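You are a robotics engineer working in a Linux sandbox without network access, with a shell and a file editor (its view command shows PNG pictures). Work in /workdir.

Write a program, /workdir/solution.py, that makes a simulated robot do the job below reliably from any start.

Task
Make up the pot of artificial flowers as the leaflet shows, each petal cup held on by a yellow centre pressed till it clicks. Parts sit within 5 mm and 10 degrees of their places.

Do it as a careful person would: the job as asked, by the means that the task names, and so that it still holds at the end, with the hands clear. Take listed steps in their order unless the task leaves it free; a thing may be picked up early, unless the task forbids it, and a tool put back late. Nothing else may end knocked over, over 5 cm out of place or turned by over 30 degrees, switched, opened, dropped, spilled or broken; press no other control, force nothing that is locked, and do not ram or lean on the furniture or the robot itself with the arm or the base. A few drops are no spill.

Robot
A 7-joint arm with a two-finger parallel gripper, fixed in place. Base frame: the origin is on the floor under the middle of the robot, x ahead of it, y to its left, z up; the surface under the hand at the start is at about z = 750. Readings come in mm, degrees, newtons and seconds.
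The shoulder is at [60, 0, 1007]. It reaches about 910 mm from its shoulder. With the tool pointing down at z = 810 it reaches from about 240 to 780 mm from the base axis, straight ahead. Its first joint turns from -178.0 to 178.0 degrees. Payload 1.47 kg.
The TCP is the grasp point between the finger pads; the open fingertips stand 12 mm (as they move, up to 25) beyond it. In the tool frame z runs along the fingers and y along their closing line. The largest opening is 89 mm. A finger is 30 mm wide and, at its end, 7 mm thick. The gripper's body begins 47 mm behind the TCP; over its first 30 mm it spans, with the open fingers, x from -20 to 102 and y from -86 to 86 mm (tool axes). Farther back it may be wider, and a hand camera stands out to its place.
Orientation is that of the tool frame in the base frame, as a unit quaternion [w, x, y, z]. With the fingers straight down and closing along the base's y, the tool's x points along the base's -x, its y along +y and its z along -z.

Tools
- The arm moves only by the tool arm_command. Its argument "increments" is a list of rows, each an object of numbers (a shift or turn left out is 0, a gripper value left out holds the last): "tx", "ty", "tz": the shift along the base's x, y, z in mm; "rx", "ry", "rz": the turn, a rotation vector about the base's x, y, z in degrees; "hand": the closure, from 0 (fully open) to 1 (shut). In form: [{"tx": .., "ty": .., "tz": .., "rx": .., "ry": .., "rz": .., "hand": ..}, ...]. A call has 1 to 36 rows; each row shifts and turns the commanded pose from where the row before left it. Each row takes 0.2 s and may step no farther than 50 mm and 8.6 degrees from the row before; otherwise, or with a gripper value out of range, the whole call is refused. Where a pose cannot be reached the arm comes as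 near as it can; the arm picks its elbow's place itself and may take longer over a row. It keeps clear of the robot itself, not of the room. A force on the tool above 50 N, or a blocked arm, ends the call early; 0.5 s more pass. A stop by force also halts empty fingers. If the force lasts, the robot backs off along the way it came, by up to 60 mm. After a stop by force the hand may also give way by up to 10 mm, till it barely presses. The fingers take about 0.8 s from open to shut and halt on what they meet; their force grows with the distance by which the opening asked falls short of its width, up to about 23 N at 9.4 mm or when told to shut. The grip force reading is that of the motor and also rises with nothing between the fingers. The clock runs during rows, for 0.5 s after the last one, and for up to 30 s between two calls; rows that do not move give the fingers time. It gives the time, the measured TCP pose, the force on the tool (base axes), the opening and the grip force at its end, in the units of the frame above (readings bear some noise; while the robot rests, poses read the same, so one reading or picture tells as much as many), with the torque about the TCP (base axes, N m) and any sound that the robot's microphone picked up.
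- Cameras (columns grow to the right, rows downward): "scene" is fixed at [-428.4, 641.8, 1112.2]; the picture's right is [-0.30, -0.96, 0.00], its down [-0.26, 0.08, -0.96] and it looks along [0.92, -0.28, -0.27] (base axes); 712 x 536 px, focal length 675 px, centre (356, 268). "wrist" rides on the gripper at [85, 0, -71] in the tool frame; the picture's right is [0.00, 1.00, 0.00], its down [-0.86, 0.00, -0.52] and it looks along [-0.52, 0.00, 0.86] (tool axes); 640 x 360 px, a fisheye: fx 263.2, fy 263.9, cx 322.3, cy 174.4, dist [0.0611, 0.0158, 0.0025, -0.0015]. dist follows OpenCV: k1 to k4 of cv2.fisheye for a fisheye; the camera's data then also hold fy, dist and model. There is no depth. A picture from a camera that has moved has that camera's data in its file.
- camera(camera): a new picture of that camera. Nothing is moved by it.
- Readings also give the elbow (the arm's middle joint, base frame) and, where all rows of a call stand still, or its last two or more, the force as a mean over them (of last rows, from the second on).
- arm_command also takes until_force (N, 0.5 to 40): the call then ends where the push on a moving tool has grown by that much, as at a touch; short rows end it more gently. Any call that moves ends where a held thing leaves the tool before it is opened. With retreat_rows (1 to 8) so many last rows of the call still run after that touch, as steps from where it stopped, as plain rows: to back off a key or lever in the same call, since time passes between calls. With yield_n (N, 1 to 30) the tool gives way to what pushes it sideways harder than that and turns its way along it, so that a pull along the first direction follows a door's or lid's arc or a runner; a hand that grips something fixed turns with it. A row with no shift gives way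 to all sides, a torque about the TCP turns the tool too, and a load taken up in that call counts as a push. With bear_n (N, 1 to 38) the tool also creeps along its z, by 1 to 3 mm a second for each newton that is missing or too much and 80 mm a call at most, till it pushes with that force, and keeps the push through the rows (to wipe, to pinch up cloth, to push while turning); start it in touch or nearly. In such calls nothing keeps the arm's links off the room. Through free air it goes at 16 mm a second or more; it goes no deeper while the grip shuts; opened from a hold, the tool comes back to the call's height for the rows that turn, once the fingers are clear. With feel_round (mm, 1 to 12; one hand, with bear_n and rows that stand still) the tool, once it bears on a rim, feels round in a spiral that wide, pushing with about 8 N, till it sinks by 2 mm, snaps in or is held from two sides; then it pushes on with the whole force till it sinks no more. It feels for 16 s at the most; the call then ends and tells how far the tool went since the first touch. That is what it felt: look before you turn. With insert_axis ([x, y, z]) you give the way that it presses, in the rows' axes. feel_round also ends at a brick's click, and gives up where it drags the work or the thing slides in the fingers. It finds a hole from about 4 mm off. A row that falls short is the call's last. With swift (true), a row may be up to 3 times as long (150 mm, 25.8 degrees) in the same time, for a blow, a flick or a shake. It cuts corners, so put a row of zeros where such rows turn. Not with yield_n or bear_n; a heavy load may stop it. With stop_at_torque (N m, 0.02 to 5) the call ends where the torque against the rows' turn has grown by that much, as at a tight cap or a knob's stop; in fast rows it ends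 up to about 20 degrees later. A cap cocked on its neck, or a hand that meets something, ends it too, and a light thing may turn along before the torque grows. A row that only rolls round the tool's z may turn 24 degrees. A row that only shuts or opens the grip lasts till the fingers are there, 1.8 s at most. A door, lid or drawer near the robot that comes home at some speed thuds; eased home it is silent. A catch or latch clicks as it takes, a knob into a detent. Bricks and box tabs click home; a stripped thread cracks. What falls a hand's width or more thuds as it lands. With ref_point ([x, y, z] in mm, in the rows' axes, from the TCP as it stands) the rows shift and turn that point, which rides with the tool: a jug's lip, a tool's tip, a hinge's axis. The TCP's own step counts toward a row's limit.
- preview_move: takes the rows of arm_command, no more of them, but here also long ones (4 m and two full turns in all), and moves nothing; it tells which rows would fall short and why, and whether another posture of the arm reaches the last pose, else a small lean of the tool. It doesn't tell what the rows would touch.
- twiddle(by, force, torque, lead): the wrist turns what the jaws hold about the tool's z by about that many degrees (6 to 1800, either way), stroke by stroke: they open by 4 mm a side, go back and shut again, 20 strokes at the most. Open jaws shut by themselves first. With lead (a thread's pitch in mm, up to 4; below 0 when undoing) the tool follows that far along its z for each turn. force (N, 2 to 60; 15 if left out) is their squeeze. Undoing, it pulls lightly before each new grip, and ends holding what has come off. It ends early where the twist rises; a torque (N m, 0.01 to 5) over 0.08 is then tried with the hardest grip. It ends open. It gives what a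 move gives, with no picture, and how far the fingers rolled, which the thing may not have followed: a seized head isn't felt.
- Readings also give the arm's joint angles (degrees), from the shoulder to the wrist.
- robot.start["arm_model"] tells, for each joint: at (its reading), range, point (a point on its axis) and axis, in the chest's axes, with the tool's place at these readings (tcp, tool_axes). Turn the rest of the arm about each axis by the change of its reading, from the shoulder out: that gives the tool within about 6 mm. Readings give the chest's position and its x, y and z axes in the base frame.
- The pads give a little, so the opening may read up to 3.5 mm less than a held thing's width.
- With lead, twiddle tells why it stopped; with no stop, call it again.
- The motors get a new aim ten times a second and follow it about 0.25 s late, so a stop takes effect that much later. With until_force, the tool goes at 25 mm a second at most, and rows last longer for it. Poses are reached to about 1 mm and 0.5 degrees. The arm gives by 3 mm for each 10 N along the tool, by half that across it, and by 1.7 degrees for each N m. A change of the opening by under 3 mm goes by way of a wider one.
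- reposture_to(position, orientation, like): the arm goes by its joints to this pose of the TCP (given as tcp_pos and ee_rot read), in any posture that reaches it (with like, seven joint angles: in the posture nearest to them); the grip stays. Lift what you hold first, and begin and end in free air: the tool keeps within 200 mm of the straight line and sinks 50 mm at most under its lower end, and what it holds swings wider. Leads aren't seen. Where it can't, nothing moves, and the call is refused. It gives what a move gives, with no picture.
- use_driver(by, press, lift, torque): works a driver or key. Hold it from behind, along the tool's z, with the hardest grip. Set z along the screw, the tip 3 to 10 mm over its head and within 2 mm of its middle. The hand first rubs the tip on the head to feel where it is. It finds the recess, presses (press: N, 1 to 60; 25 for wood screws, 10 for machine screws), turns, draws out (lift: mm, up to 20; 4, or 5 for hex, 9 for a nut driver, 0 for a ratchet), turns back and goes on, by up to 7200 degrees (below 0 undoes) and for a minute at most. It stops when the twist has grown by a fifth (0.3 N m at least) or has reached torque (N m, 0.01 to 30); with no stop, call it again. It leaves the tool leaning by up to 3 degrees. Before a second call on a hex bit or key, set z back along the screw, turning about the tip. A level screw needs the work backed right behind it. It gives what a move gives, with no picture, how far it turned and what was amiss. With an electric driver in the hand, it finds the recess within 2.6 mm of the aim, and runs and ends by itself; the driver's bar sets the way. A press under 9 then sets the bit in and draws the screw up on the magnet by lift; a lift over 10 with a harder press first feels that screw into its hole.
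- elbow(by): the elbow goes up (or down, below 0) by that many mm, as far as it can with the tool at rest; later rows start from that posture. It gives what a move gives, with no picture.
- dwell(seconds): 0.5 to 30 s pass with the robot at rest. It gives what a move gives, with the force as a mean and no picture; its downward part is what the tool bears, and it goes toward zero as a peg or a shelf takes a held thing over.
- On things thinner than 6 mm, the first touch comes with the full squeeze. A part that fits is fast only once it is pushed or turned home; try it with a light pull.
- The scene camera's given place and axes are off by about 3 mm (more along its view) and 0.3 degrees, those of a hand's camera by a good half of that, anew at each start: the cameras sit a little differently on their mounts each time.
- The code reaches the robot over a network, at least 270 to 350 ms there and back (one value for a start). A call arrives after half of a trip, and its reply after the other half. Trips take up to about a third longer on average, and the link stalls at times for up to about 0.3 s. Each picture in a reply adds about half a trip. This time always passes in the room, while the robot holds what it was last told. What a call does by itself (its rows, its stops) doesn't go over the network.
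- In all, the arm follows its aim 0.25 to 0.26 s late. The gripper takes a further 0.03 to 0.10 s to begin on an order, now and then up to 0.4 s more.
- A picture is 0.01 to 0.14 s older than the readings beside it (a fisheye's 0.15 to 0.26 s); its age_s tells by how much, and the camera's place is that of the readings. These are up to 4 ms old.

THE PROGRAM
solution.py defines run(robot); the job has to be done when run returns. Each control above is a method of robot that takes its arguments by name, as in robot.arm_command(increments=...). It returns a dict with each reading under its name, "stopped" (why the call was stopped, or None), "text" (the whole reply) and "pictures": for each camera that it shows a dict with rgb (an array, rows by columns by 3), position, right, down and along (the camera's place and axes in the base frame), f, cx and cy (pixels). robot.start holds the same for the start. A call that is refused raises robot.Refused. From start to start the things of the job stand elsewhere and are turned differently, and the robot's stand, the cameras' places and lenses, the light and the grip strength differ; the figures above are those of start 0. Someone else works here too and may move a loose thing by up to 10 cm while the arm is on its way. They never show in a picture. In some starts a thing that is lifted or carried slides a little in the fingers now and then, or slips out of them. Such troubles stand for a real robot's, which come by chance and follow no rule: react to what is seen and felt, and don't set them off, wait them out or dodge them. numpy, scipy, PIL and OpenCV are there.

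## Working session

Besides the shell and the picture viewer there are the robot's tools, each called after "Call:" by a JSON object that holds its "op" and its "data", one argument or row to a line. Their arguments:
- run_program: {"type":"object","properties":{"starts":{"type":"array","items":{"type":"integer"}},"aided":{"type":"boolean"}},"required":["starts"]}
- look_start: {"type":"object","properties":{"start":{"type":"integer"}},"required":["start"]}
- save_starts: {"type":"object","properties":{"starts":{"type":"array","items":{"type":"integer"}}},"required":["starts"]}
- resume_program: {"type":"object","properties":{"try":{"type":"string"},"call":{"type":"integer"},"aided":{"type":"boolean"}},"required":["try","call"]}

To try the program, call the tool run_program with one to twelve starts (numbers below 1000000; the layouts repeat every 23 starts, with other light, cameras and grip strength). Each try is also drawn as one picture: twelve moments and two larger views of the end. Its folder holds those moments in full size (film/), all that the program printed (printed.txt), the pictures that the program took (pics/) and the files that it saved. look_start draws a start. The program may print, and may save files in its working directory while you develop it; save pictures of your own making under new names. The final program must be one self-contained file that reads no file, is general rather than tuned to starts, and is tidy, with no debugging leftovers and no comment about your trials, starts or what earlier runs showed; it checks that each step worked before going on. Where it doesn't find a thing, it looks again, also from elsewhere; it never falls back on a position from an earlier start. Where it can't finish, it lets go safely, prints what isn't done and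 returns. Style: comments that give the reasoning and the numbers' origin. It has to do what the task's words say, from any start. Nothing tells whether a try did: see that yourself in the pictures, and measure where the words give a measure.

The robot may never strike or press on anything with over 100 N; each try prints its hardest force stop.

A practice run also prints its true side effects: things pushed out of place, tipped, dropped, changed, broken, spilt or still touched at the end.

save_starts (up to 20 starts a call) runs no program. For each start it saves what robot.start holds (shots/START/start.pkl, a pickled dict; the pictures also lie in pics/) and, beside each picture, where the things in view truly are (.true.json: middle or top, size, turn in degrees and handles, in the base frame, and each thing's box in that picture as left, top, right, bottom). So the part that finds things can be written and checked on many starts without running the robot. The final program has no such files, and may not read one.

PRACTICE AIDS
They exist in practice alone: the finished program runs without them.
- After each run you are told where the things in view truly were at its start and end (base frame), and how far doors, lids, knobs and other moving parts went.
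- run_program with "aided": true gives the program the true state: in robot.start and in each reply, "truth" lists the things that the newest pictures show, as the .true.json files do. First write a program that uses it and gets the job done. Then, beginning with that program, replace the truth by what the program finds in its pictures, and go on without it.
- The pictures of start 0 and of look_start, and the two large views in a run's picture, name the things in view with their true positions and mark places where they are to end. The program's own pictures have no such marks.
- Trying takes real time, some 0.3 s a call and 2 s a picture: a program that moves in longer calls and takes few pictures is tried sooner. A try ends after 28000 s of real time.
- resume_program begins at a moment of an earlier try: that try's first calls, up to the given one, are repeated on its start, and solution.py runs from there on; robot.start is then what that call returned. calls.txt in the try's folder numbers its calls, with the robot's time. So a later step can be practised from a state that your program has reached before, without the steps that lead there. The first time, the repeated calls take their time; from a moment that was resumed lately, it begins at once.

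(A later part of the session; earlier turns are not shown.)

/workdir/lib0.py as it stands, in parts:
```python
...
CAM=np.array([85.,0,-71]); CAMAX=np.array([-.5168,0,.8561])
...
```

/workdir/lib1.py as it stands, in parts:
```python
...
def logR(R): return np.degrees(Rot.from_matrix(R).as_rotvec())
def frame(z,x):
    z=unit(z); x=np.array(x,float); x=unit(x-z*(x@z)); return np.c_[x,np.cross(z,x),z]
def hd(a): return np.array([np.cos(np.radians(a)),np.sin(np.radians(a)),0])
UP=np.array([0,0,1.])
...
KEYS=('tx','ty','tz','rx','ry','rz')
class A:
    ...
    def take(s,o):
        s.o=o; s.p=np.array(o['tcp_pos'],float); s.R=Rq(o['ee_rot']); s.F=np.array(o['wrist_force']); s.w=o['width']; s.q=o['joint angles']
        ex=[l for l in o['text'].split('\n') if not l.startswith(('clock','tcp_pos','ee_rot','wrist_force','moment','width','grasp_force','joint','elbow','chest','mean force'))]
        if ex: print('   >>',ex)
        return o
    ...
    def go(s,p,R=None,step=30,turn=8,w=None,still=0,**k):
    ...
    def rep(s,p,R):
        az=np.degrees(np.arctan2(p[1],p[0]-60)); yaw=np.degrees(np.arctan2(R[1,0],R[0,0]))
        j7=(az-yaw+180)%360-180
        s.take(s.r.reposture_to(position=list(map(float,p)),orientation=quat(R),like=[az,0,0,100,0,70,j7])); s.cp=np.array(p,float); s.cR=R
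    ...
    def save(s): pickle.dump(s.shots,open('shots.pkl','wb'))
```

View /workdir/v/a.png

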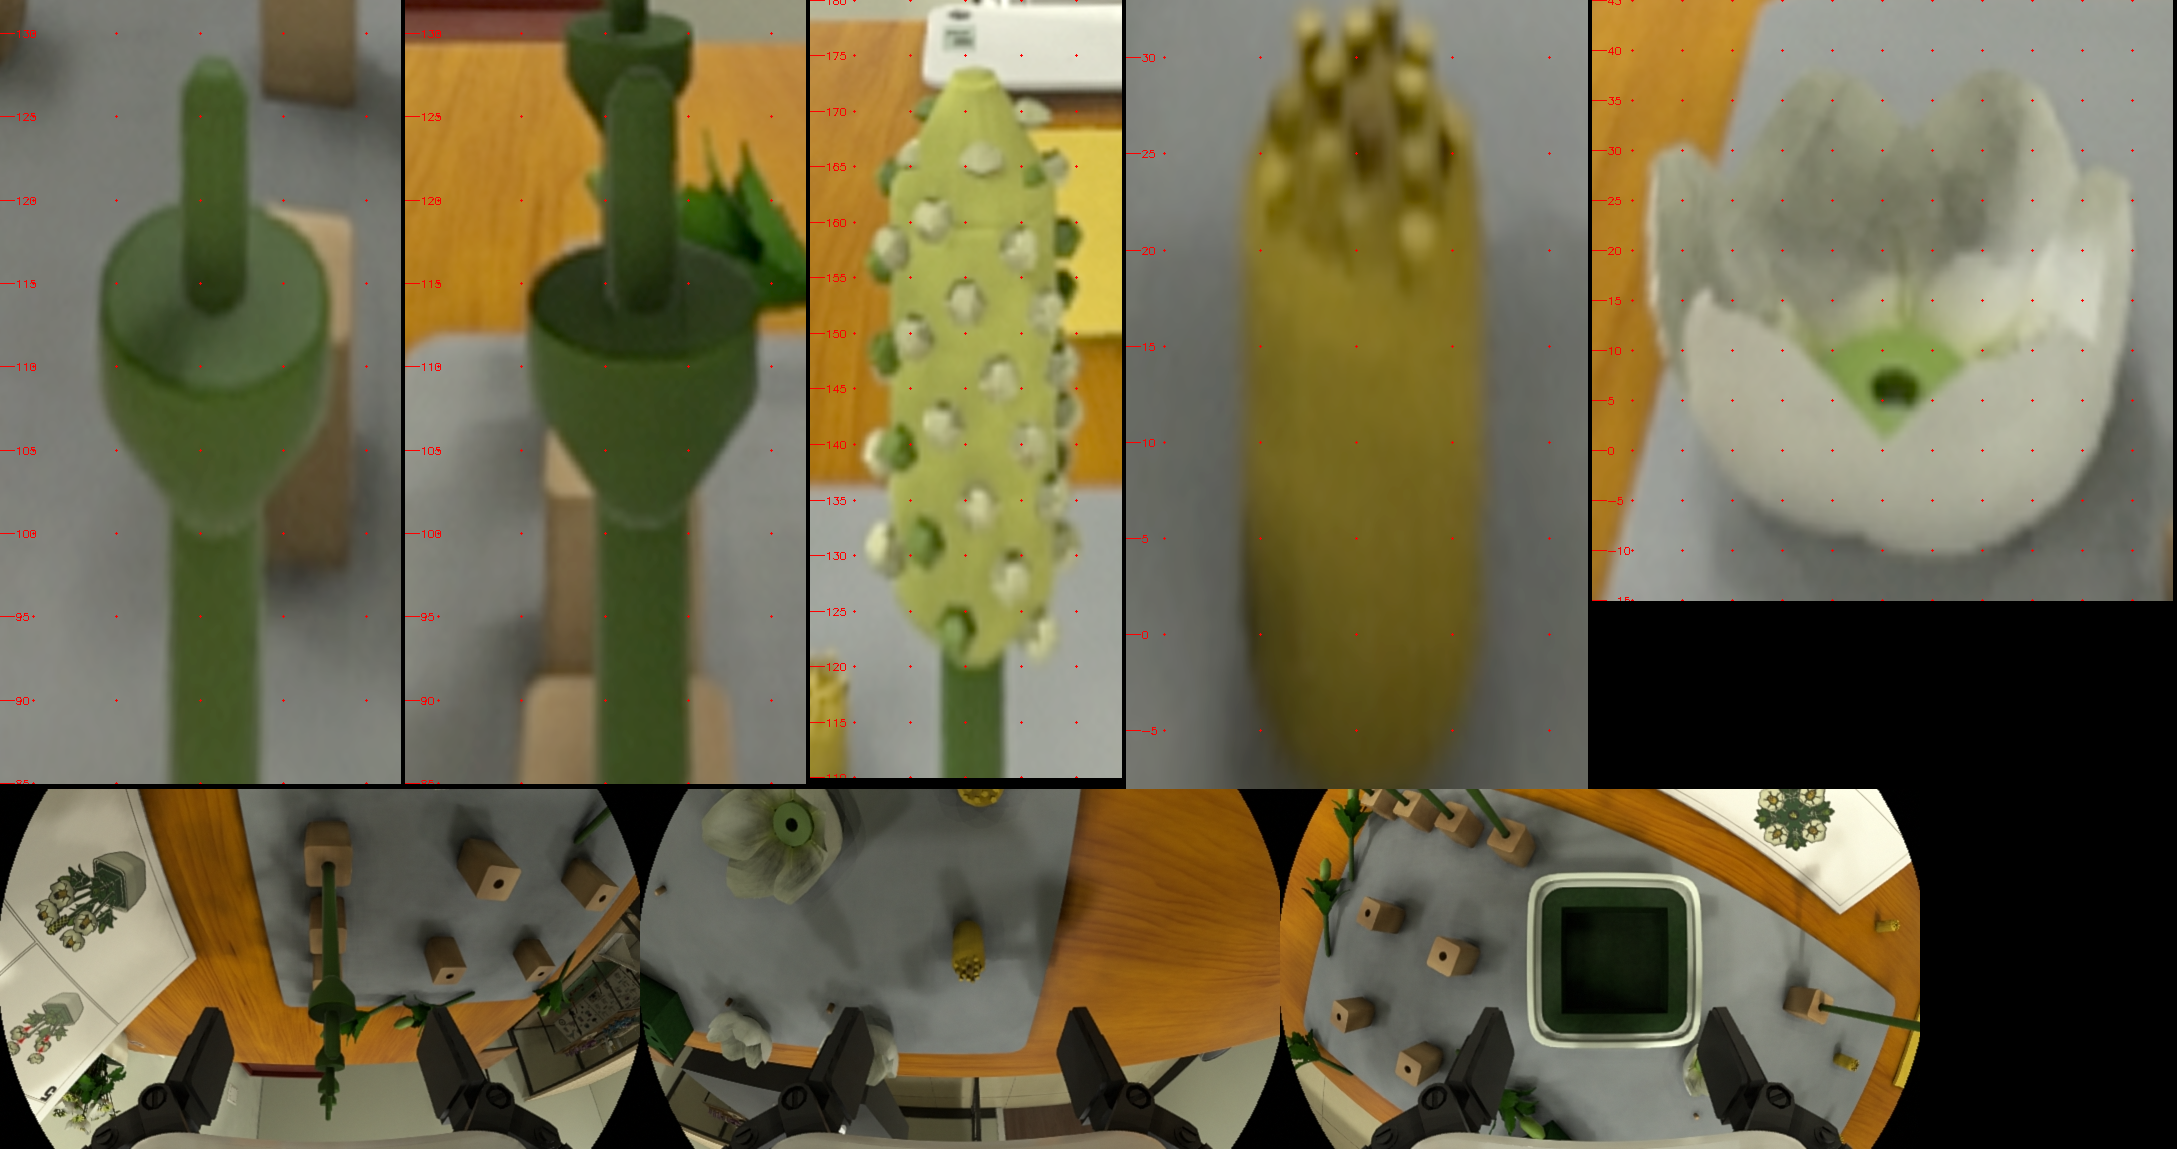

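```bash
cd /workdir && cat > solution.py <<'EOF'
import sys; sys.path.insert(0,'/workdir')
from lib1 import *
def run(robot):
    a=A(robot)
    def tilt(c,yaw,t):
        R=frame(-UP*np.cos(np.radians(t))+hd(yaw)*np.sin(np.radians(t)),hd(yaw)*np.cos(np.radians(t))+UP*np.sin(np.radians(t)))
        return np.array(c,float)-R@CAM,R
    def e(): return '%s r%.2f'%((a.p-a.cp).round(1),np.linalg.norm(logR(a.R@a.cR.T)))
    def still(n): a.take(robot.arm_command(increments=[{'tx':0}]*n))
    def ease(p,R,step=40,turn=8):
        d=p-a.cp; r=logR(R@a.cR.T); n=int(max(3,np.ceil(1.57*max(np.linalg.norm(d)/step,np.linalg.norm(r)/turn))))
        f=np.diff((1-np.cos(np.linspace(0,np.pi,n+1)))/2)
        a.take(robot.arm_command(increments=[dict(zip(KEYS,map(float,np.r_[d,r]*x))) for x in f])); a.cp,a.cR=p,R
    a.go([a.p[0],a.p[1],1120]); a.rep(*tilt([500,0,1130],0,24))
    P=[tilt([340,-78,1010],90,-15),tilt([541,41,1060],25,31),tilt([592,81,1030],-90,-20),tilt([450,200,1050],0,10)]
    for mode in (0,1):
        for p,R in P:
            (ease if mode else a.go)(p,R); out=[e()]
            for k in range(3): still(2); out.append(e())
            print(mode,' | '.join(out),a.q)
            out=[]
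            for k in range(3):
                a.go(a.cp-UP*10,step=2); out.append(e())
            print('   down',' | '.join(out))
EOF
```

```text
(no output)
```

Call:
{"op": "run_program", "data": {
  "starts": [3]
}}

```text
start 3: the program ran to its end; ended at 113 s after 58 calls; force stops 0; side effects: none; picture: runs/018_start3/film.png
truly, at the start (base frame, mm): square pot middle [541.0, 41.0, 791.0], turned -65.0 degrees; stem block middle [355.0, 17.0, 775.0], turned -118.0 degrees; flower stem middle [592.0, 151.0, 825.0], turned -89.0 degrees; petal cup middle [497.0, -66.0, 770.0], turned -82.0 degrees; flower stem middle [591.0, 206.0, 825.0], turned -89.0 degrees; petal cup middle [465.0, -186.0, 770.0], turned -107.0 degrees; flower stem middle [591.0, 261.0, 825.0], turned -89.0 degrees; petal cup middle [340.0, -91.0, 770.0], turned -113.0 degrees; flower stem middle [590.0, 316.0, 825.0], turned -89.0 degrees; petal cup middle [340.0, -188.0, 770.0], turned -55.0 degrees; leaf sprig middle [465.0, 335.0, 772.0], turned 90.0 degrees; leaf sprig middle [301.0, 300.0, 767.0], turned -167.0 degrees; leaf sprig middle [403.0, 81.0, 773.0], turned -25.0 degrees; leaf sprig middle [550.0, 338.0, 777.0], turned 110.0 degrees; bud spike middle [580.0, -129.0, 848.0], turned -89.0 degrees; flower centre middle [709.0, -224.0, 762.0], turned 131.0 degrees
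truly, at the end (base frame, mm): square pot middle [541.0, 41.0, 791.0], turned -65.0 degrees; stem block middle [355.0, 17.0, 775.0], turned -118.0 degrees; flower stem middle [592.0, 151.0, 825.0], turned -89.0 degrees; petal cup middle [497.0, -66.0, 770.0], turned -82.0 degrees; flower stem middle [591.0, 206.0, 825.0], turned -89.0 degrees; petal cup middle [465.0, -186.0, 770.0], turned -107.0 degrees; flower stem middle [591.0, 261.0, 825.0], turned -89.0 degrees; petal cup middle [340.0, -91.0, 770.0], turned -113.0 degrees; flower stem middle [590.0, 316.0, 825.0], turned -89.0 degrees; petal cup middle [340.0, -188.0, 770.0], turned -55.0 degrees; leaf sprig middle [465.0, 335.0, 772.0], turned 90.0 degrees; leaf sprig middle [301.0, 300.0, 767.0], turned -167.0 degrees; leaf sprig middle [403.0, 81.0, 773.0], turned -25.0 degrees; leaf sprig middle [550.0, 338.0, 777.0], turned 110.0 degrees; bud spike middle [580.0, -129.0, 848.0], turned -89.0 degrees; flower centre middle [709.0, -224.0, 762.0], turned 131.0 degrees
0 [-2.  -0.5 -0.1] r0.26 | [-2.3 -0.1 -0.4] r0.34 | [-2.3 -0.1 -0.4] r0.34 | [-2.3 -0.1 -0.4] r0.34 [-36.0, -33.4, 10.4, 150.0, -9.5, 56.7, -112.1]
   down [-0.6  0.2 -1.1] r0.34 | [ 0.7  0.9 -2. ] r0.34 | [-0.7  0.2 -1.1] r0.34
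0 [-0.4  0.3  0.8] r0.18 | [-0.5  0.   1. ] r0.18 | [-0.5 -0.1  0.9] r0.18 | [-0.5  0.   0.9] r0.18 [-21.6, -19.7, 22.3, 147.0, 43.1, 28.7, -58.0]
   down [-0.5 -0.7  0.7] r0.18 | [ 0.3  0.1 -0.5] r0.18 | [-2.1  0.4 -0.1] r0.18
0 [-0.6  0.4 -0.3] r0.41 | [-0.5 -0.5  0.2] r0.24 | [-0.5 -0.5  0.2] r0.24 | [-0.5 -0.5  0.2] r0.24 [-27.5, 18.0, 45.3, 99.2, 7.4, 62.6, 102.9]
   down [-0.6  0.8 -0.6] r0.24 | [-0.6  2.2 -0.5] r0.24 | [-1.5  1.4 -0.6] r0.29
0 [-1.3  0.8 -1.6] r0.42 | [-1.4  0.9 -1.4] r0.25 | [-1.4  0.9 -1.4] r0.25 | [-1.5  0.9 -1.4] r0.25 [-12.6, -33.9, 43.0, 142.8, 21.9, 55.7, 15.8]
   down [-1.3  0.1 -0.7] r0.25 | [-1.4  0.5 -0.6] r0.25 | [-1.7 -0.6 -0.8] r0.25
1 [-1.7 -0.3 -0.5] r0.18 | [-1.7 -0.  -0.5] r0.12 | [-1.7 -0.  -0.6] r0.12 | [-1.7 -0.  -0.6] r0.12 [-15.8, -33.0, -7.8, 149.4, -21.1, 59.2, -102.3]
   down [-1.5  0.2 -1.9] r0.17 | [-0.6 -0.1 -1.1] r0.10 | [-1.9 -0.  -0. ] r0.17
1 [-0.3 -0.6 -0.5] r0.21 | [-0.5 -0.7 -0.5] r0.12 | [-0.5 -0.7 -0.6] r0.21 | [-0.5 -0.7 -0.6] r0.21 [-1.3, -18.3, 2.4, 148.2, 31.8, 24.8, -49.9]
   down [-2.  -0.1 -0.8] r0.21 | [-1.9 -0.4 -0.6] r0.21 | [-1.4 -0.2 -0.7] r0.21
1 [-0.5 -0.8 -1.1] r0.23 | [-0.5 -0.8 -1. ] r0.23 | [-0.5 -0.8 -1. ] r0.23 | [-0.5 -0.8 -1. ] r0.23 [-5.9, 14.2, 20.0, 99.0, 16.4, 63.9, 96.8]
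   down [-0.8 -0.3 -0.8] r0.23 | [-2.1  0.8 -0.7] r0.23 | [-1.3  0.5 -1.3] r0.23
1 [-1.9  0.7 -1. ] r0.21 | [-1.7  0.6 -0.9] r0.29 | [-1.7  0.6 -0.9] r0.29 | [-1.7  0.6 -0.9] r0.29 [5.3, -27.4, 27.4, 143.2, 9.1, 53.3, 26.1]
   down [-1.5  0.3 -0.9] r0.29 | [-1.4  0.3 -0.9] r0.29 | [-2.8  0.6 -0.8] r0.29
```

```bash
cd /workdir && cat > solution.py <<'EOF'
import sys; sys.path.insert(0,'/workdir')
from lib1 import *
def run(robot):
    a=A(robot)
    a.go([a.p[0],a.p[1],1120]); R=frame(-UP,hd(10)); a.rep([480,50,1100],R); a.go([480,50,980],still=2)
    L=[]
    for ax in range(3):
        for st,n in ((.4,10),(-.4,16),(.4,6)):
            for k in range(n):
                a.go(a.cp+np.eye(3)[ax]*st); L.append([*a.cp,*a.p,*a.q])
    np.save('stairs.npy',L)
    rng=np.random.default_rng(0)
    for k in range(8):
        goal=np.array([480,50,980])+rng.normal(size=3)*[40,40,10]
        a.go(goal,still=1); out=[]
        for i in range(6):
            e=goal-a.p; out.append('%.1f'%np.linalg.norm(e)); a.go(a.cp+e)
        print(' '.join(out),(a.cp-goal).round(1))
EOF
```

```text
(no output)
```

Call:
{"op": "run_program", "data": {
  "starts": [3,7]
}}

```text
start 3: the program ran to its end; ended at 176 s after 155 calls; force stops 0; side effects: none; picture: runs/019_start3/film.png
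truly, at the start (base frame, mm): square pot middle [541.0, 41.0, 791.0], turned -65.0 degrees; stem block middle [355.0, 17.0, 775.0], turned -118.0 degrees; flower stem middle [592.0, 151.0, 825.0], turned -89.0 degrees; petal cup middle [497.0, -66.0, 770.0], turned -82.0 degrees; flower stem middle [591.0, 206.0, 825.0], turned -89.0 degrees; petal cup middle [465.0, -186.0, 770.0], turned -107.0 degrees; flower stem middle [591.0, 261.0, 825.0], turned -89.0 degrees; petal cup middle [340.0, -91.0, 770.0], turned -113.0 degrees; flower stem middle [590.0, 316.0, 825.0], turned -89.0 degrees; petal cup middle [340.0, -188.0, 770.0], turned -55.0 degrees; leaf sprig middle [465.0, 335.0, 772.0], turned 90.0 degrees; leaf sprig middle [301.0, 300.0, 767.0], turned -167.0 degrees; leaf sprig middle [403.0, 81.0, 773.0], turned -25.0 degrees; leaf sprig middle [550.0, 338.0, 777.0], turned 110.0 degrees; bud spike middle [580.0, -129.0, 848.0], turned -89.0 degrees; flower centre middle [709.0, -224.0, 762.0], turned 131.0 degrees
truly, at the end (base frame, mm): square pot middle [541.0, 41.0, 791.0], turned -65.0 degrees; stem block middle [355.0, 17.0, 775.0], turned -118.0 degrees; flower stem middle [592.0, 151.0, 825.0], turned -89.0 degrees; petal cup middle [497.0, -66.0, 770.0], turned -82.0 degrees; flower stem middle [591.0, 206.0, 825.0], turned -89.0 degrees; petal cup middle [465.0, -186.0, 770.0], turned -107.0 degrees; flower stem middle [591.0, 261.0, 825.0], turned -89.0 degrees; petal cup middle [340.0, -91.0, 770.0], turned -113.0 degrees; flower stem middle [590.0, 316.0, 825.0], turned -89.0 degrees; petal cup middle [340.0, -188.0, 770.0], turned -55.0 degrees; leaf sprig middle [465.0, 335.0, 772.0], turned 90.0 degrees; leaf sprig middle [301.0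, 300.0, 767.0], turned -167.0 degrees; leaf sprig middle [403.0, 81.0, 773.0], turned -25.0 degrees; leaf sprig middle [550.0, 338.0, 777.0], turned 110.0 degrees; bud spike middle [580.0, -129.0, 848.0], turned -89.0 degrees; flower centre middle [709.0, -224.0, 762.0], turned 131.0 degrees
2.7 1.7 1.4 0.5 1.3 1.4 [ 0.6  1.  -0.4]
0.8 1.0 0.4 1.1 0.9 0.9 [ 0.8 -0.2  0.2]
1.4 0.8 1.3 0.5 0.4 1.0 [ 1.  -0.7  1. ]
3.2 1.8 1.2 1.0 1.2 1.2 [ 0.2 -1.3 -1.4]
2.4 0.8 0.7 0.7 0.9 0.7 [-0.3 -0.6 -0.3]
1.6 1.0 0.2 1.4 0.7 0.6 [0.3 0.9 0. ]
1.5 0.8 0.8 0.7 1.0 1.6 [ 0.1 -0.3  1.8]
3.4 1.0 1.2 1.7 1.7 0.7 [-0.6  0.9  0.2]

start 7: the program ran to its end; ended at 179 s after 155 calls; force stops 0; side effects: none; picture: runs/019_start7/film.png
truly, at the start (base frame, mm): square pot middle [508.0, 107.0, 791.0], turned -90.0 degrees; stem block middle [336.0, 138.0, 775.0], turned 46.0 degrees; flower stem middle [584.0, 227.0, 825.0], turned -90.0 degrees; petal cup middle [478.0, 1.0, 770.0], turned -2.0 degrees; flower stem middle [584.0, 282.0, 825.0], turned -90.0 degrees; petal cup middle [475.0, -83.0, 770.0], turned 158.0 degrees; flower stem middle [584.0, 337.0, 825.0], turned -90.0 degrees; petal cup middle [396.0, 30.0, 770.0], turned -108.0 degrees; flower stem middle [584.0, 392.0, 825.0], turned -90.0 degrees; petal cup middle [337.0, -120.0, 770.0], turned -47.0 degrees; leaf sprig middle [666.0, -36.0, 768.0], turned 102.0 degrees; leaf sprig middle [520.0, 445.0, 768.0], turned 148.0 degrees; leaf sprig middle [447.0, 307.0, 773.0], turned -8.0 degrees; leaf sprig middle [369.0, 279.0, 776.0], turned -165.0 degrees; bud spike middle [568.0, -53.0, 848.0], turned -90.0 degrees; flower centre middle [593.0, -142.0, 770.0], turned 75.0 degrees
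truly, at the end (base frame, mm): square pot middle [508.0, 107.0, 791.0], turned -90.0 degrees; stem block middle [336.0, 138.0, 775.0], turned 46.0 degrees; flower stem middle [584.0, 227.0, 825.0], turned -90.0 degrees; petal cup middle [478.0, 1.0, 770.0], turned -2.0 degrees; flower stem middle [584.0, 282.0, 825.0], turned -90.0 degrees; petal cup middle [475.0, -83.0, 770.0], turned 158.0 degrees; flower stem middle [584.0, 337.0, 825.0], turned -90.0 degrees; petal cup middle [396.0, 30.0, 770.0], turned -108.0 degrees; flower stem middle [584.0, 392.0, 825.0], turned -90.0 degrees; petal cup middle [337.0, -120.0, 770.0], turned -47.0 degrees; leaf sprig middle [666.0, -36.0, 768.0], turned 102.0 degrees; leaf sprig middle [520.0, 445.0, 768.0], turned 148.0 degrees; leaf sprig middle [447.0, 307.0, 773.0], turned -8.0 degrees; leaf sprig middle [369.0, 279.0, 776.0], turned -165.0 degrees; bud spike middle [568.0, -53.0, 848.0], turned -90.0 degrees; flower centre middle [593.0, -142.0, 770.0], turned 75.0 degrees
0.9 1.1 0.9 0.8 0.2 0.7 [-0.2 -0.9 -0.4]
0.8 0.5 1.1 0.7 0.6 0.6 [0.5 0.2 0.6]
1.7 1.3 1.1 1.1 0.9 1.1 [ 0.8  0.7 -0.5]
1.5 0.7 0.7 0.8 1.1 0.8 [ 0.3 -0.6 -0.3]
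1.7 1.1 0.9 0.7 1.8 1.2 [ 0.1 -0.1  0.3]
3.4 1.5 1.1 1.2 0.9 0.6 [-0.2 -0.1  0.3]
1.2 0.7 0.6 1.1 0.7 0.6 [-0.9 -0.1 -0.4]
0.7 0.8 0.8 0.9 1.1 0.7 [ 0.1 -0.8  0.7]
```

```bash
cd /workdir && python -c "
import numpy as np
np.set_printoptions(linewidth=200,suppress=True,precision=1)
L=np.load('runs/019_start3/stairs.npy'); o=np.array([480,50,980])
for r in L: print(r[:3]-o, r[3:6]-o, (r[6:]-L[0,6:]))
" | awk 'NR<=96' | cut -c1-100
```

```text
[0.4 0.  0. ] [0.2 0.2 0.3] [0. 0. 0. 0. 0. 0. 0.]
[0.8 0.  0. ] [ 1.2 -0.2  0.6] [-0.1  0.2 -0.1 -0.2 -0.1  0.  -0.1]
[1.2 0.  0. ] [ 1.2 -0.1  0.6] [-0.1  0.2 -0.1 -0.2 -0.1  0.  -0.1]
[1.6 0.  0. ] [ 1.9 -0.6 -0.8] [-0.1  0.4 -0.1 -0.2 -0.1 -0.2 -0.1]
[2. 0. 0.] [ 1.9 -0.5 -0.7] [-0.1  0.4 -0.1 -0.2 -0.1 -0.2 -0.1]
[2.4 0.  0. ] [ 1.9 -0.5 -0.7] [-0.1  0.4 -0.1 -0.2 -0.1 -0.2 -0.1]
[2.8 0.  0. ] [ 3.1 -0.9 -0.6] [-0.1  0.5 -0.2 -0.4 -0.1 -0.2 -0.2]
[3.2 0.  0. ] [ 3.5  0.  -0.4] [-0.1  0.6 -0.1 -0.5 -0.1 -0.2 -0.1]
[3.6 0.  0. ] [ 4.1 -0.6 -0.5] [-0.1  0.8 -0.1 -0.7 -0.1 -0.2 -0.2]
[4. 0. 0.] [ 5.3 -1.1 -0.5] [-0.1  1.  -0.2 -0.8 -0.1 -0.2 -0.2]
[3.6 0.  0. ] [ 5.4 -1.1 -0.4] [-0.1  1.  -0.2 -0.8 -0.1 -0.2 -0.2]
[3.2 0.  0. ] [ 3.8 -1.4  0.4] [-0.2  0.7 -0.2 -0.7 -0.1  0.  -0.3]
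[2.8 0.  0. ] [ 2.9 -1.   0.7] [-0.1  0.5 -0.1 -0.5 -0.1  0.  -0.2]
[2.4 0.  0. ] [ 2.2 -0.4  0.2] [-0.1  0.3 -0.1 -0.4 -0.1  0.  -0.1]
[2. 0. 0.] [ 2.2 -0.4  0.2] [-0.1  0.3 -0.1 -0.4 -0.1  0.  -0.1]
[1.6 0.  0. ] [ 2.2 -0.4  0.2] [-0.1  0.3 -0.1 -0.4 -0.1  0.  -0.1]
[1.2 0.  0. ] [1.  0.  0.4] [-0.1  0.2  0.  -0.2 -0.1  0.  -0.1]
[0.8 0.  0. ] [0.4 0.3 0.5] [0. 0. 0. 0. 0. 0. 0.]
[0.4 0.  0. ] [0.4 0.3 0.4] [0. 0. 0. 0. 0. 0. 0.]
[0. 0. 0.] [-0.9  0.   0.5] [-0.1 -0.3  0.   0.3 -0.1  0.   0. ]
[-0.4  0.   0. ] [-0.8  0.1  0.4] [-0.1 -0.2  0.   0.2 -0.1  0.   0. ]
[-0.8  0.   0. ] [ 0.1 -0.5  0.3] [-0.1 -0.1 -0.1  0.  -0.1  0.  -0.1]
[-1.2  0.   0. ] [ 0.  -0.4  0.3] [-0.1 -0.1 -0.1  0.1 -0.1  0.  -0.1]
[-1.6  0.   0. ] [-1.2  0.1 -0.8] [-0.1 -0.2  0.   0.4 -0.1 -0.2  0. ]
[-2.  0.  0.] [-1.   0.  -0.7] [-0.1 -0.2  0.   0.4 -0.1 -0.2  0. ]
[-2.4  0.   0. ] [-2.6 -0.6 -0.5] [-0.1 -0.5  0.   0.6 -0.1 -0.2 -0.1]
[-2.  0.  0.] [-2.6 -0.5 -0.6] [-0.1 -0.5  0.   0.6 -0.1 -0.2 -0.1]
[-1.6  0.   0. ] [-1.6 -1.2  0.5] [-0.1 -0.3 -0.1  0.3 -0.1  0.  -0.1]
[-1.2  0.   0. ] [-1.7 -1.1  0.4] [-0.1 -0.3 -0.1  0.3 -0.1  0.  -0.1]
[-0.8  0.   0. ] [ 0.  -0.1  0.4] [-0.1  0.  -0.1  0.  -0.1  0.  -0.1]
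[-0.4  0.   0. ] [-0.8 -0.1 -0.4] [-0.1 -0.2  0.   0.3 -0.1 -0.2  0. ]
[0. 0. 0.] [-0.3 -0.4  0. ] [-0.1 -0.1  0.   0.2 -0.1 -0.1 -0.1]
[0.  0.4 0. ] [-0.3  0.5 -1.2] [ 0.   0.1  0.   0.2  0.  -0.3  0. ]
[0.  0.8 0. ] [-0.1  0.5  0.1] [ 0.   0.   0.   0.1  0.  -0.1  0. ]
[0.  1.2 0. ] [0.4 1.6 0. ] [ 0.   0.1  0.1  0.   0.  -0.1  0.1]
[0.  1.6 0. ] [0.3 1.4 0. ] [ 0.   0.1  0.1  0.   0.  -0.1  0.1]
[0. 2. 0.] [-0.5  1.7 -0.1] [ 0.  -0.1  0.1  0.1  0.  -0.1  0.2]
[0.  2.4 0. ] [-0.4  1.8 -0.1] [ 0.  -0.1  0.1  0.1  0.  -0.1  0.2]
[0.  2.8 0. ] [0.1 3.  0. ] [ 0.1  0.1  0.2  0.   0.  -0.1  0.3]
[0.  3.2 0. ] [0.1 2.9 0. ] [ 0.1  0.   0.2  0.   0.  -0.1  0.3]
[0.  3.6 0. ] [-0.5  4.2  0. ] [ 0.2  0.   0.3  0.1  0.  -0.1  0.5]
[0. 4. 0.] [-0.4  4.1  0. ] [ 0.1  0.   0.3  0.1  0.  -0.1  0.5]
[0.  3.6 0. ] [-0.4  4.1  0. ] [ 0.2  0.   0.3  0.1  0.  -0.1  0.5]
[0.  3.2 0. ] [-0.4  4.1  0. ] [ 0.1  0.   0.3  0.1  0.  -0.1  0.5]
[0.  2.8 0. ] [0.2 2.6 0.1] [ 0.1  0.1  0.2  0.   0.  -0.1  0.3]
[0.  2.4 0. ] [0.1 2.7 0.1] [ 0.1  0.1  0.2  0.   0.  -0.1  0.3]
[0. 2. 0.] [-0.6  1.7 -1.2] [ 0.   0.   0.1  0.3  0.  -0.3  0.2]
[0.  1.6 0. ] [ 0.2  1.6 -0.4] [ 0.   0.1  0.1  0.1  0.  -0.2  0.2]
[0.  1.2 0. ] [-0.7  2.1 -0.3] [ 0.  -0.1  0.2  0.2  0.  -0.2  0.2]
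[0.  0.8 0. ] [-0.6  2.  -0.4] [ 0.  -0.1  0.1  0.2  0.  -0.2  0.2]
[0.  0.4 0. ] [-0.5  0.2 -0.4] [-0.1 -0.1  0.   0.2  0.  -0.2  0. ]
[0. 0. 0.] [-0.5  0.4 -0.4] [-0.1 -0.1  0.   0.2  0.  -0.2  0. ]
[ 0.  -0.4  0. ] [ 0.  -1.   0.5] [-0.1  0.  -0.1  0.  -0.1  0.  -0.1]
[ 0.  -0.8  0. ] [ 0.  -0.8  0.5] [-0.1  0.  -0.1  0.  -0.1  0.  -0.1]
[ 0.  -1.2  0. ] [ 0.  -0.8  0.5] [-0.1  0.  -0.1  0.  -0.1  0.  -0.1]
[ 0.  -1.6  0. ] [-0.5 -2.1 -0.7] [-0.2 -0.2 -0.2  0.3 -0.1 -0.2 -0.3]
[ 0. -2.  0.] [ 0.6 -2.4  0.6] [-0.2  0.  -0.2  0.  -0.1  0.  -0.3]
[ 0.  -2.4  0. ] [-0.3 -3.5  0.6] [-0.3 -0.1 -0.3  0.1 -0.1  0.  -0.4]
[ 0. -2.  0.] [-0.7 -1.7  0.5] [-0.2 -0.2 -0.1  0.2 -0.1  0.  -0.2]
[ 0.  -1.6  0. ] [-0.7 -1.9  0.5] [-0.2 -0.2 -0.1  0.2 -0.1  0.  -0.3]
[ 0.  -1.2  0. ] [-0.7 -1.9  0.5] [-0.2 -0.2 -0.1  0.2 -0.1  0.  -0.3]
[ 0.  -0.8  0. ] [ 0.  -0.8  0.4] [-0.2 -0.1 -0.1  0.1 -0.1  0.  -0.2]
[ 0.  -0.4  0. ] [ 0.3  0.  -0.7] [-0.1  0.1  0.   0.1  0.  -0.2  0. ]
[0. 0. 0.] [ 0.3 -0.1 -0.5] [-0.1  0.1  0.   0.1  0.  -0.2 -0.1]
[0.  0.  0.4] [ 0.5 -0.1  0.5] [-0.1  0.   0.   0.   0.   0.  -0.1]
[0.  0.  0.8] [-0.2 -1.   1.6] [-0.2 -0.1 -0.1  0.  -0.1  0.1 -0.2]
[0.  0.  1.2] [-0.2 -0.9  1.4] [-0.2 -0.1 -0.1 -0.1 -0.1  0.1 -0.2]
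[0.  0.  1.6] [-0.2 -1.2  2.5] [-0.2 -0.2 -0.1 -0.2 -0.1  0.3 -0.2]
[0. 0. 2.] [-0.2 -1.2  2.4] [-0.2 -0.2 -0.1 -0.2 -0.1  0.3 -0.2]
[0.  0.  2.4] [-0.9 -0.6  2.5] [-0.1 -0.3  0.   0.  -0.1  0.3 -0.1]
[0.  0.  2.8] [0.3 0.  3.6] [-0.1 -0.1  0.  -0.4  0.   0.5  0. ]
[0.  0.  3.2] [-0.1 -1.   3.4] [-0.2 -0.2 -0.1 -0.3 -0.1  0.5 -0.2]
[0.  0.  3.6] [-0.1 -0.8  3.3] [-0.2 -0.2 -0.1 -0.3 -0.1  0.5 -0.1]
[0. 0. 4.] [-1.2 -0.4  4.5] [-0.1 -0.4  0.  -0.3 -0.1  0.6 -0.1]
[0.  0.  3.6] [-1.5 -1.5  4.6] [-0.2 -0.5 -0.1 -0.1 -0.1  0.6 -0.2]
[0.  0.  3.2] [-1.4 -1.5  3.2] [-0.2 -0.5 -0.1  0.  -0.1  0.4 -0.2]
[0.  0.  2.8] [-0.9 -0.4  3.3] [-0.1 -0.4  0.  -0.1 -0.1  0.5 -0.1]
[0.  0.  2.4] [-0.6  0.7  3.3] [-0.1 -0.2  0.1 -0.2  0.   0.5  0. ]
[0. 0. 2.] [-0.6  0.5  2.3] [-0.1 -0.2  0.1 -0.1  0.   0.3  0. ]
[0.  0.  1.6] [-0.6  0.4  2.4] [-0.1 -0.2  0.1 -0.1  0.   0.3  0. ]
[0.  0.  1.2] [-0.7  0.4  1.2] [-0.1 -0.2  0.1  0.   0.   0.1  0. ]
[0.  0.  0.8] [-0.6  0.4  1.3] [-0.1 -0.2  0.1  0.   0.   0.1  0. ]
[0.  0.  0.4] [-0.6  0.4  1.3] [-0.1 -0.2  0.1  0.   0.   0.1  0. ]
[0. 0. 0.] [-0.6  0.5  0. ] [-0.1 -0.1  0.1  0.1  0.   0.   0. ]
[ 0.   0.  -0.4] [0.3 0.  0.2] [-0.1  0.1  0.   0.   0.  -0.1  0. ]
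[ 0.   0.  -0.8] [ 0.3  0.2 -0.8] [-0.1  0.1  0.   0.1  0.  -0.2  0. ]
[ 0.   0.  -1.2] [ 0.3  0.2 -0.7] [-0.1  0.1  0.   0.1  0.  -0.2  0. ]
[ 0.   0.  -1.6] [ 0.2  0.  -1.8] [-0.1  0.1  0.   0.2  0.  -0.4  0. ]
[ 0.  0. -2.] [ 0.2  0.1 -1.7] [-0.1  0.1  0.   0.2  0.  -0.4  0. ]
[ 0.   0.  -2.4] [ 0.2  0.  -1.7] [-0.1  0.1  0.   0.2  0.  -0.4  0. ]
[ 0.  0. -2.] [-0.8 -0.4 -1.7] [-0.1 -0.2  0.   0.5 -0.1 -0.4 -0.1]
[ 0.   0.  -1.6] [-0.3 -0.2 -1.9] [-0.1  0.   0.   0.4  0.  -0.4  0. ]
[ 0.   0.  -1.2] [ 0.   0.  -0.6] [-0.1 -0.1  0.   0.2  0.  -0.2  0. ]
[ 0.   0.  -0.8] [-0.1  0.  -0.7] [-0.1  0.   0.   0.2  0.  -0.2  0. ]
[ 0.   0.  -0.4] [-0.9 -1.   0.3] [-0.2 -0.2 -0.1  0.2 -0.1 -0.1 -0.2]
[0. 0. 0.] [-0.7 -0.9  1.2] [-0.2 -0.2  0.   0.1 -0.1  0.1 -0.1]
```

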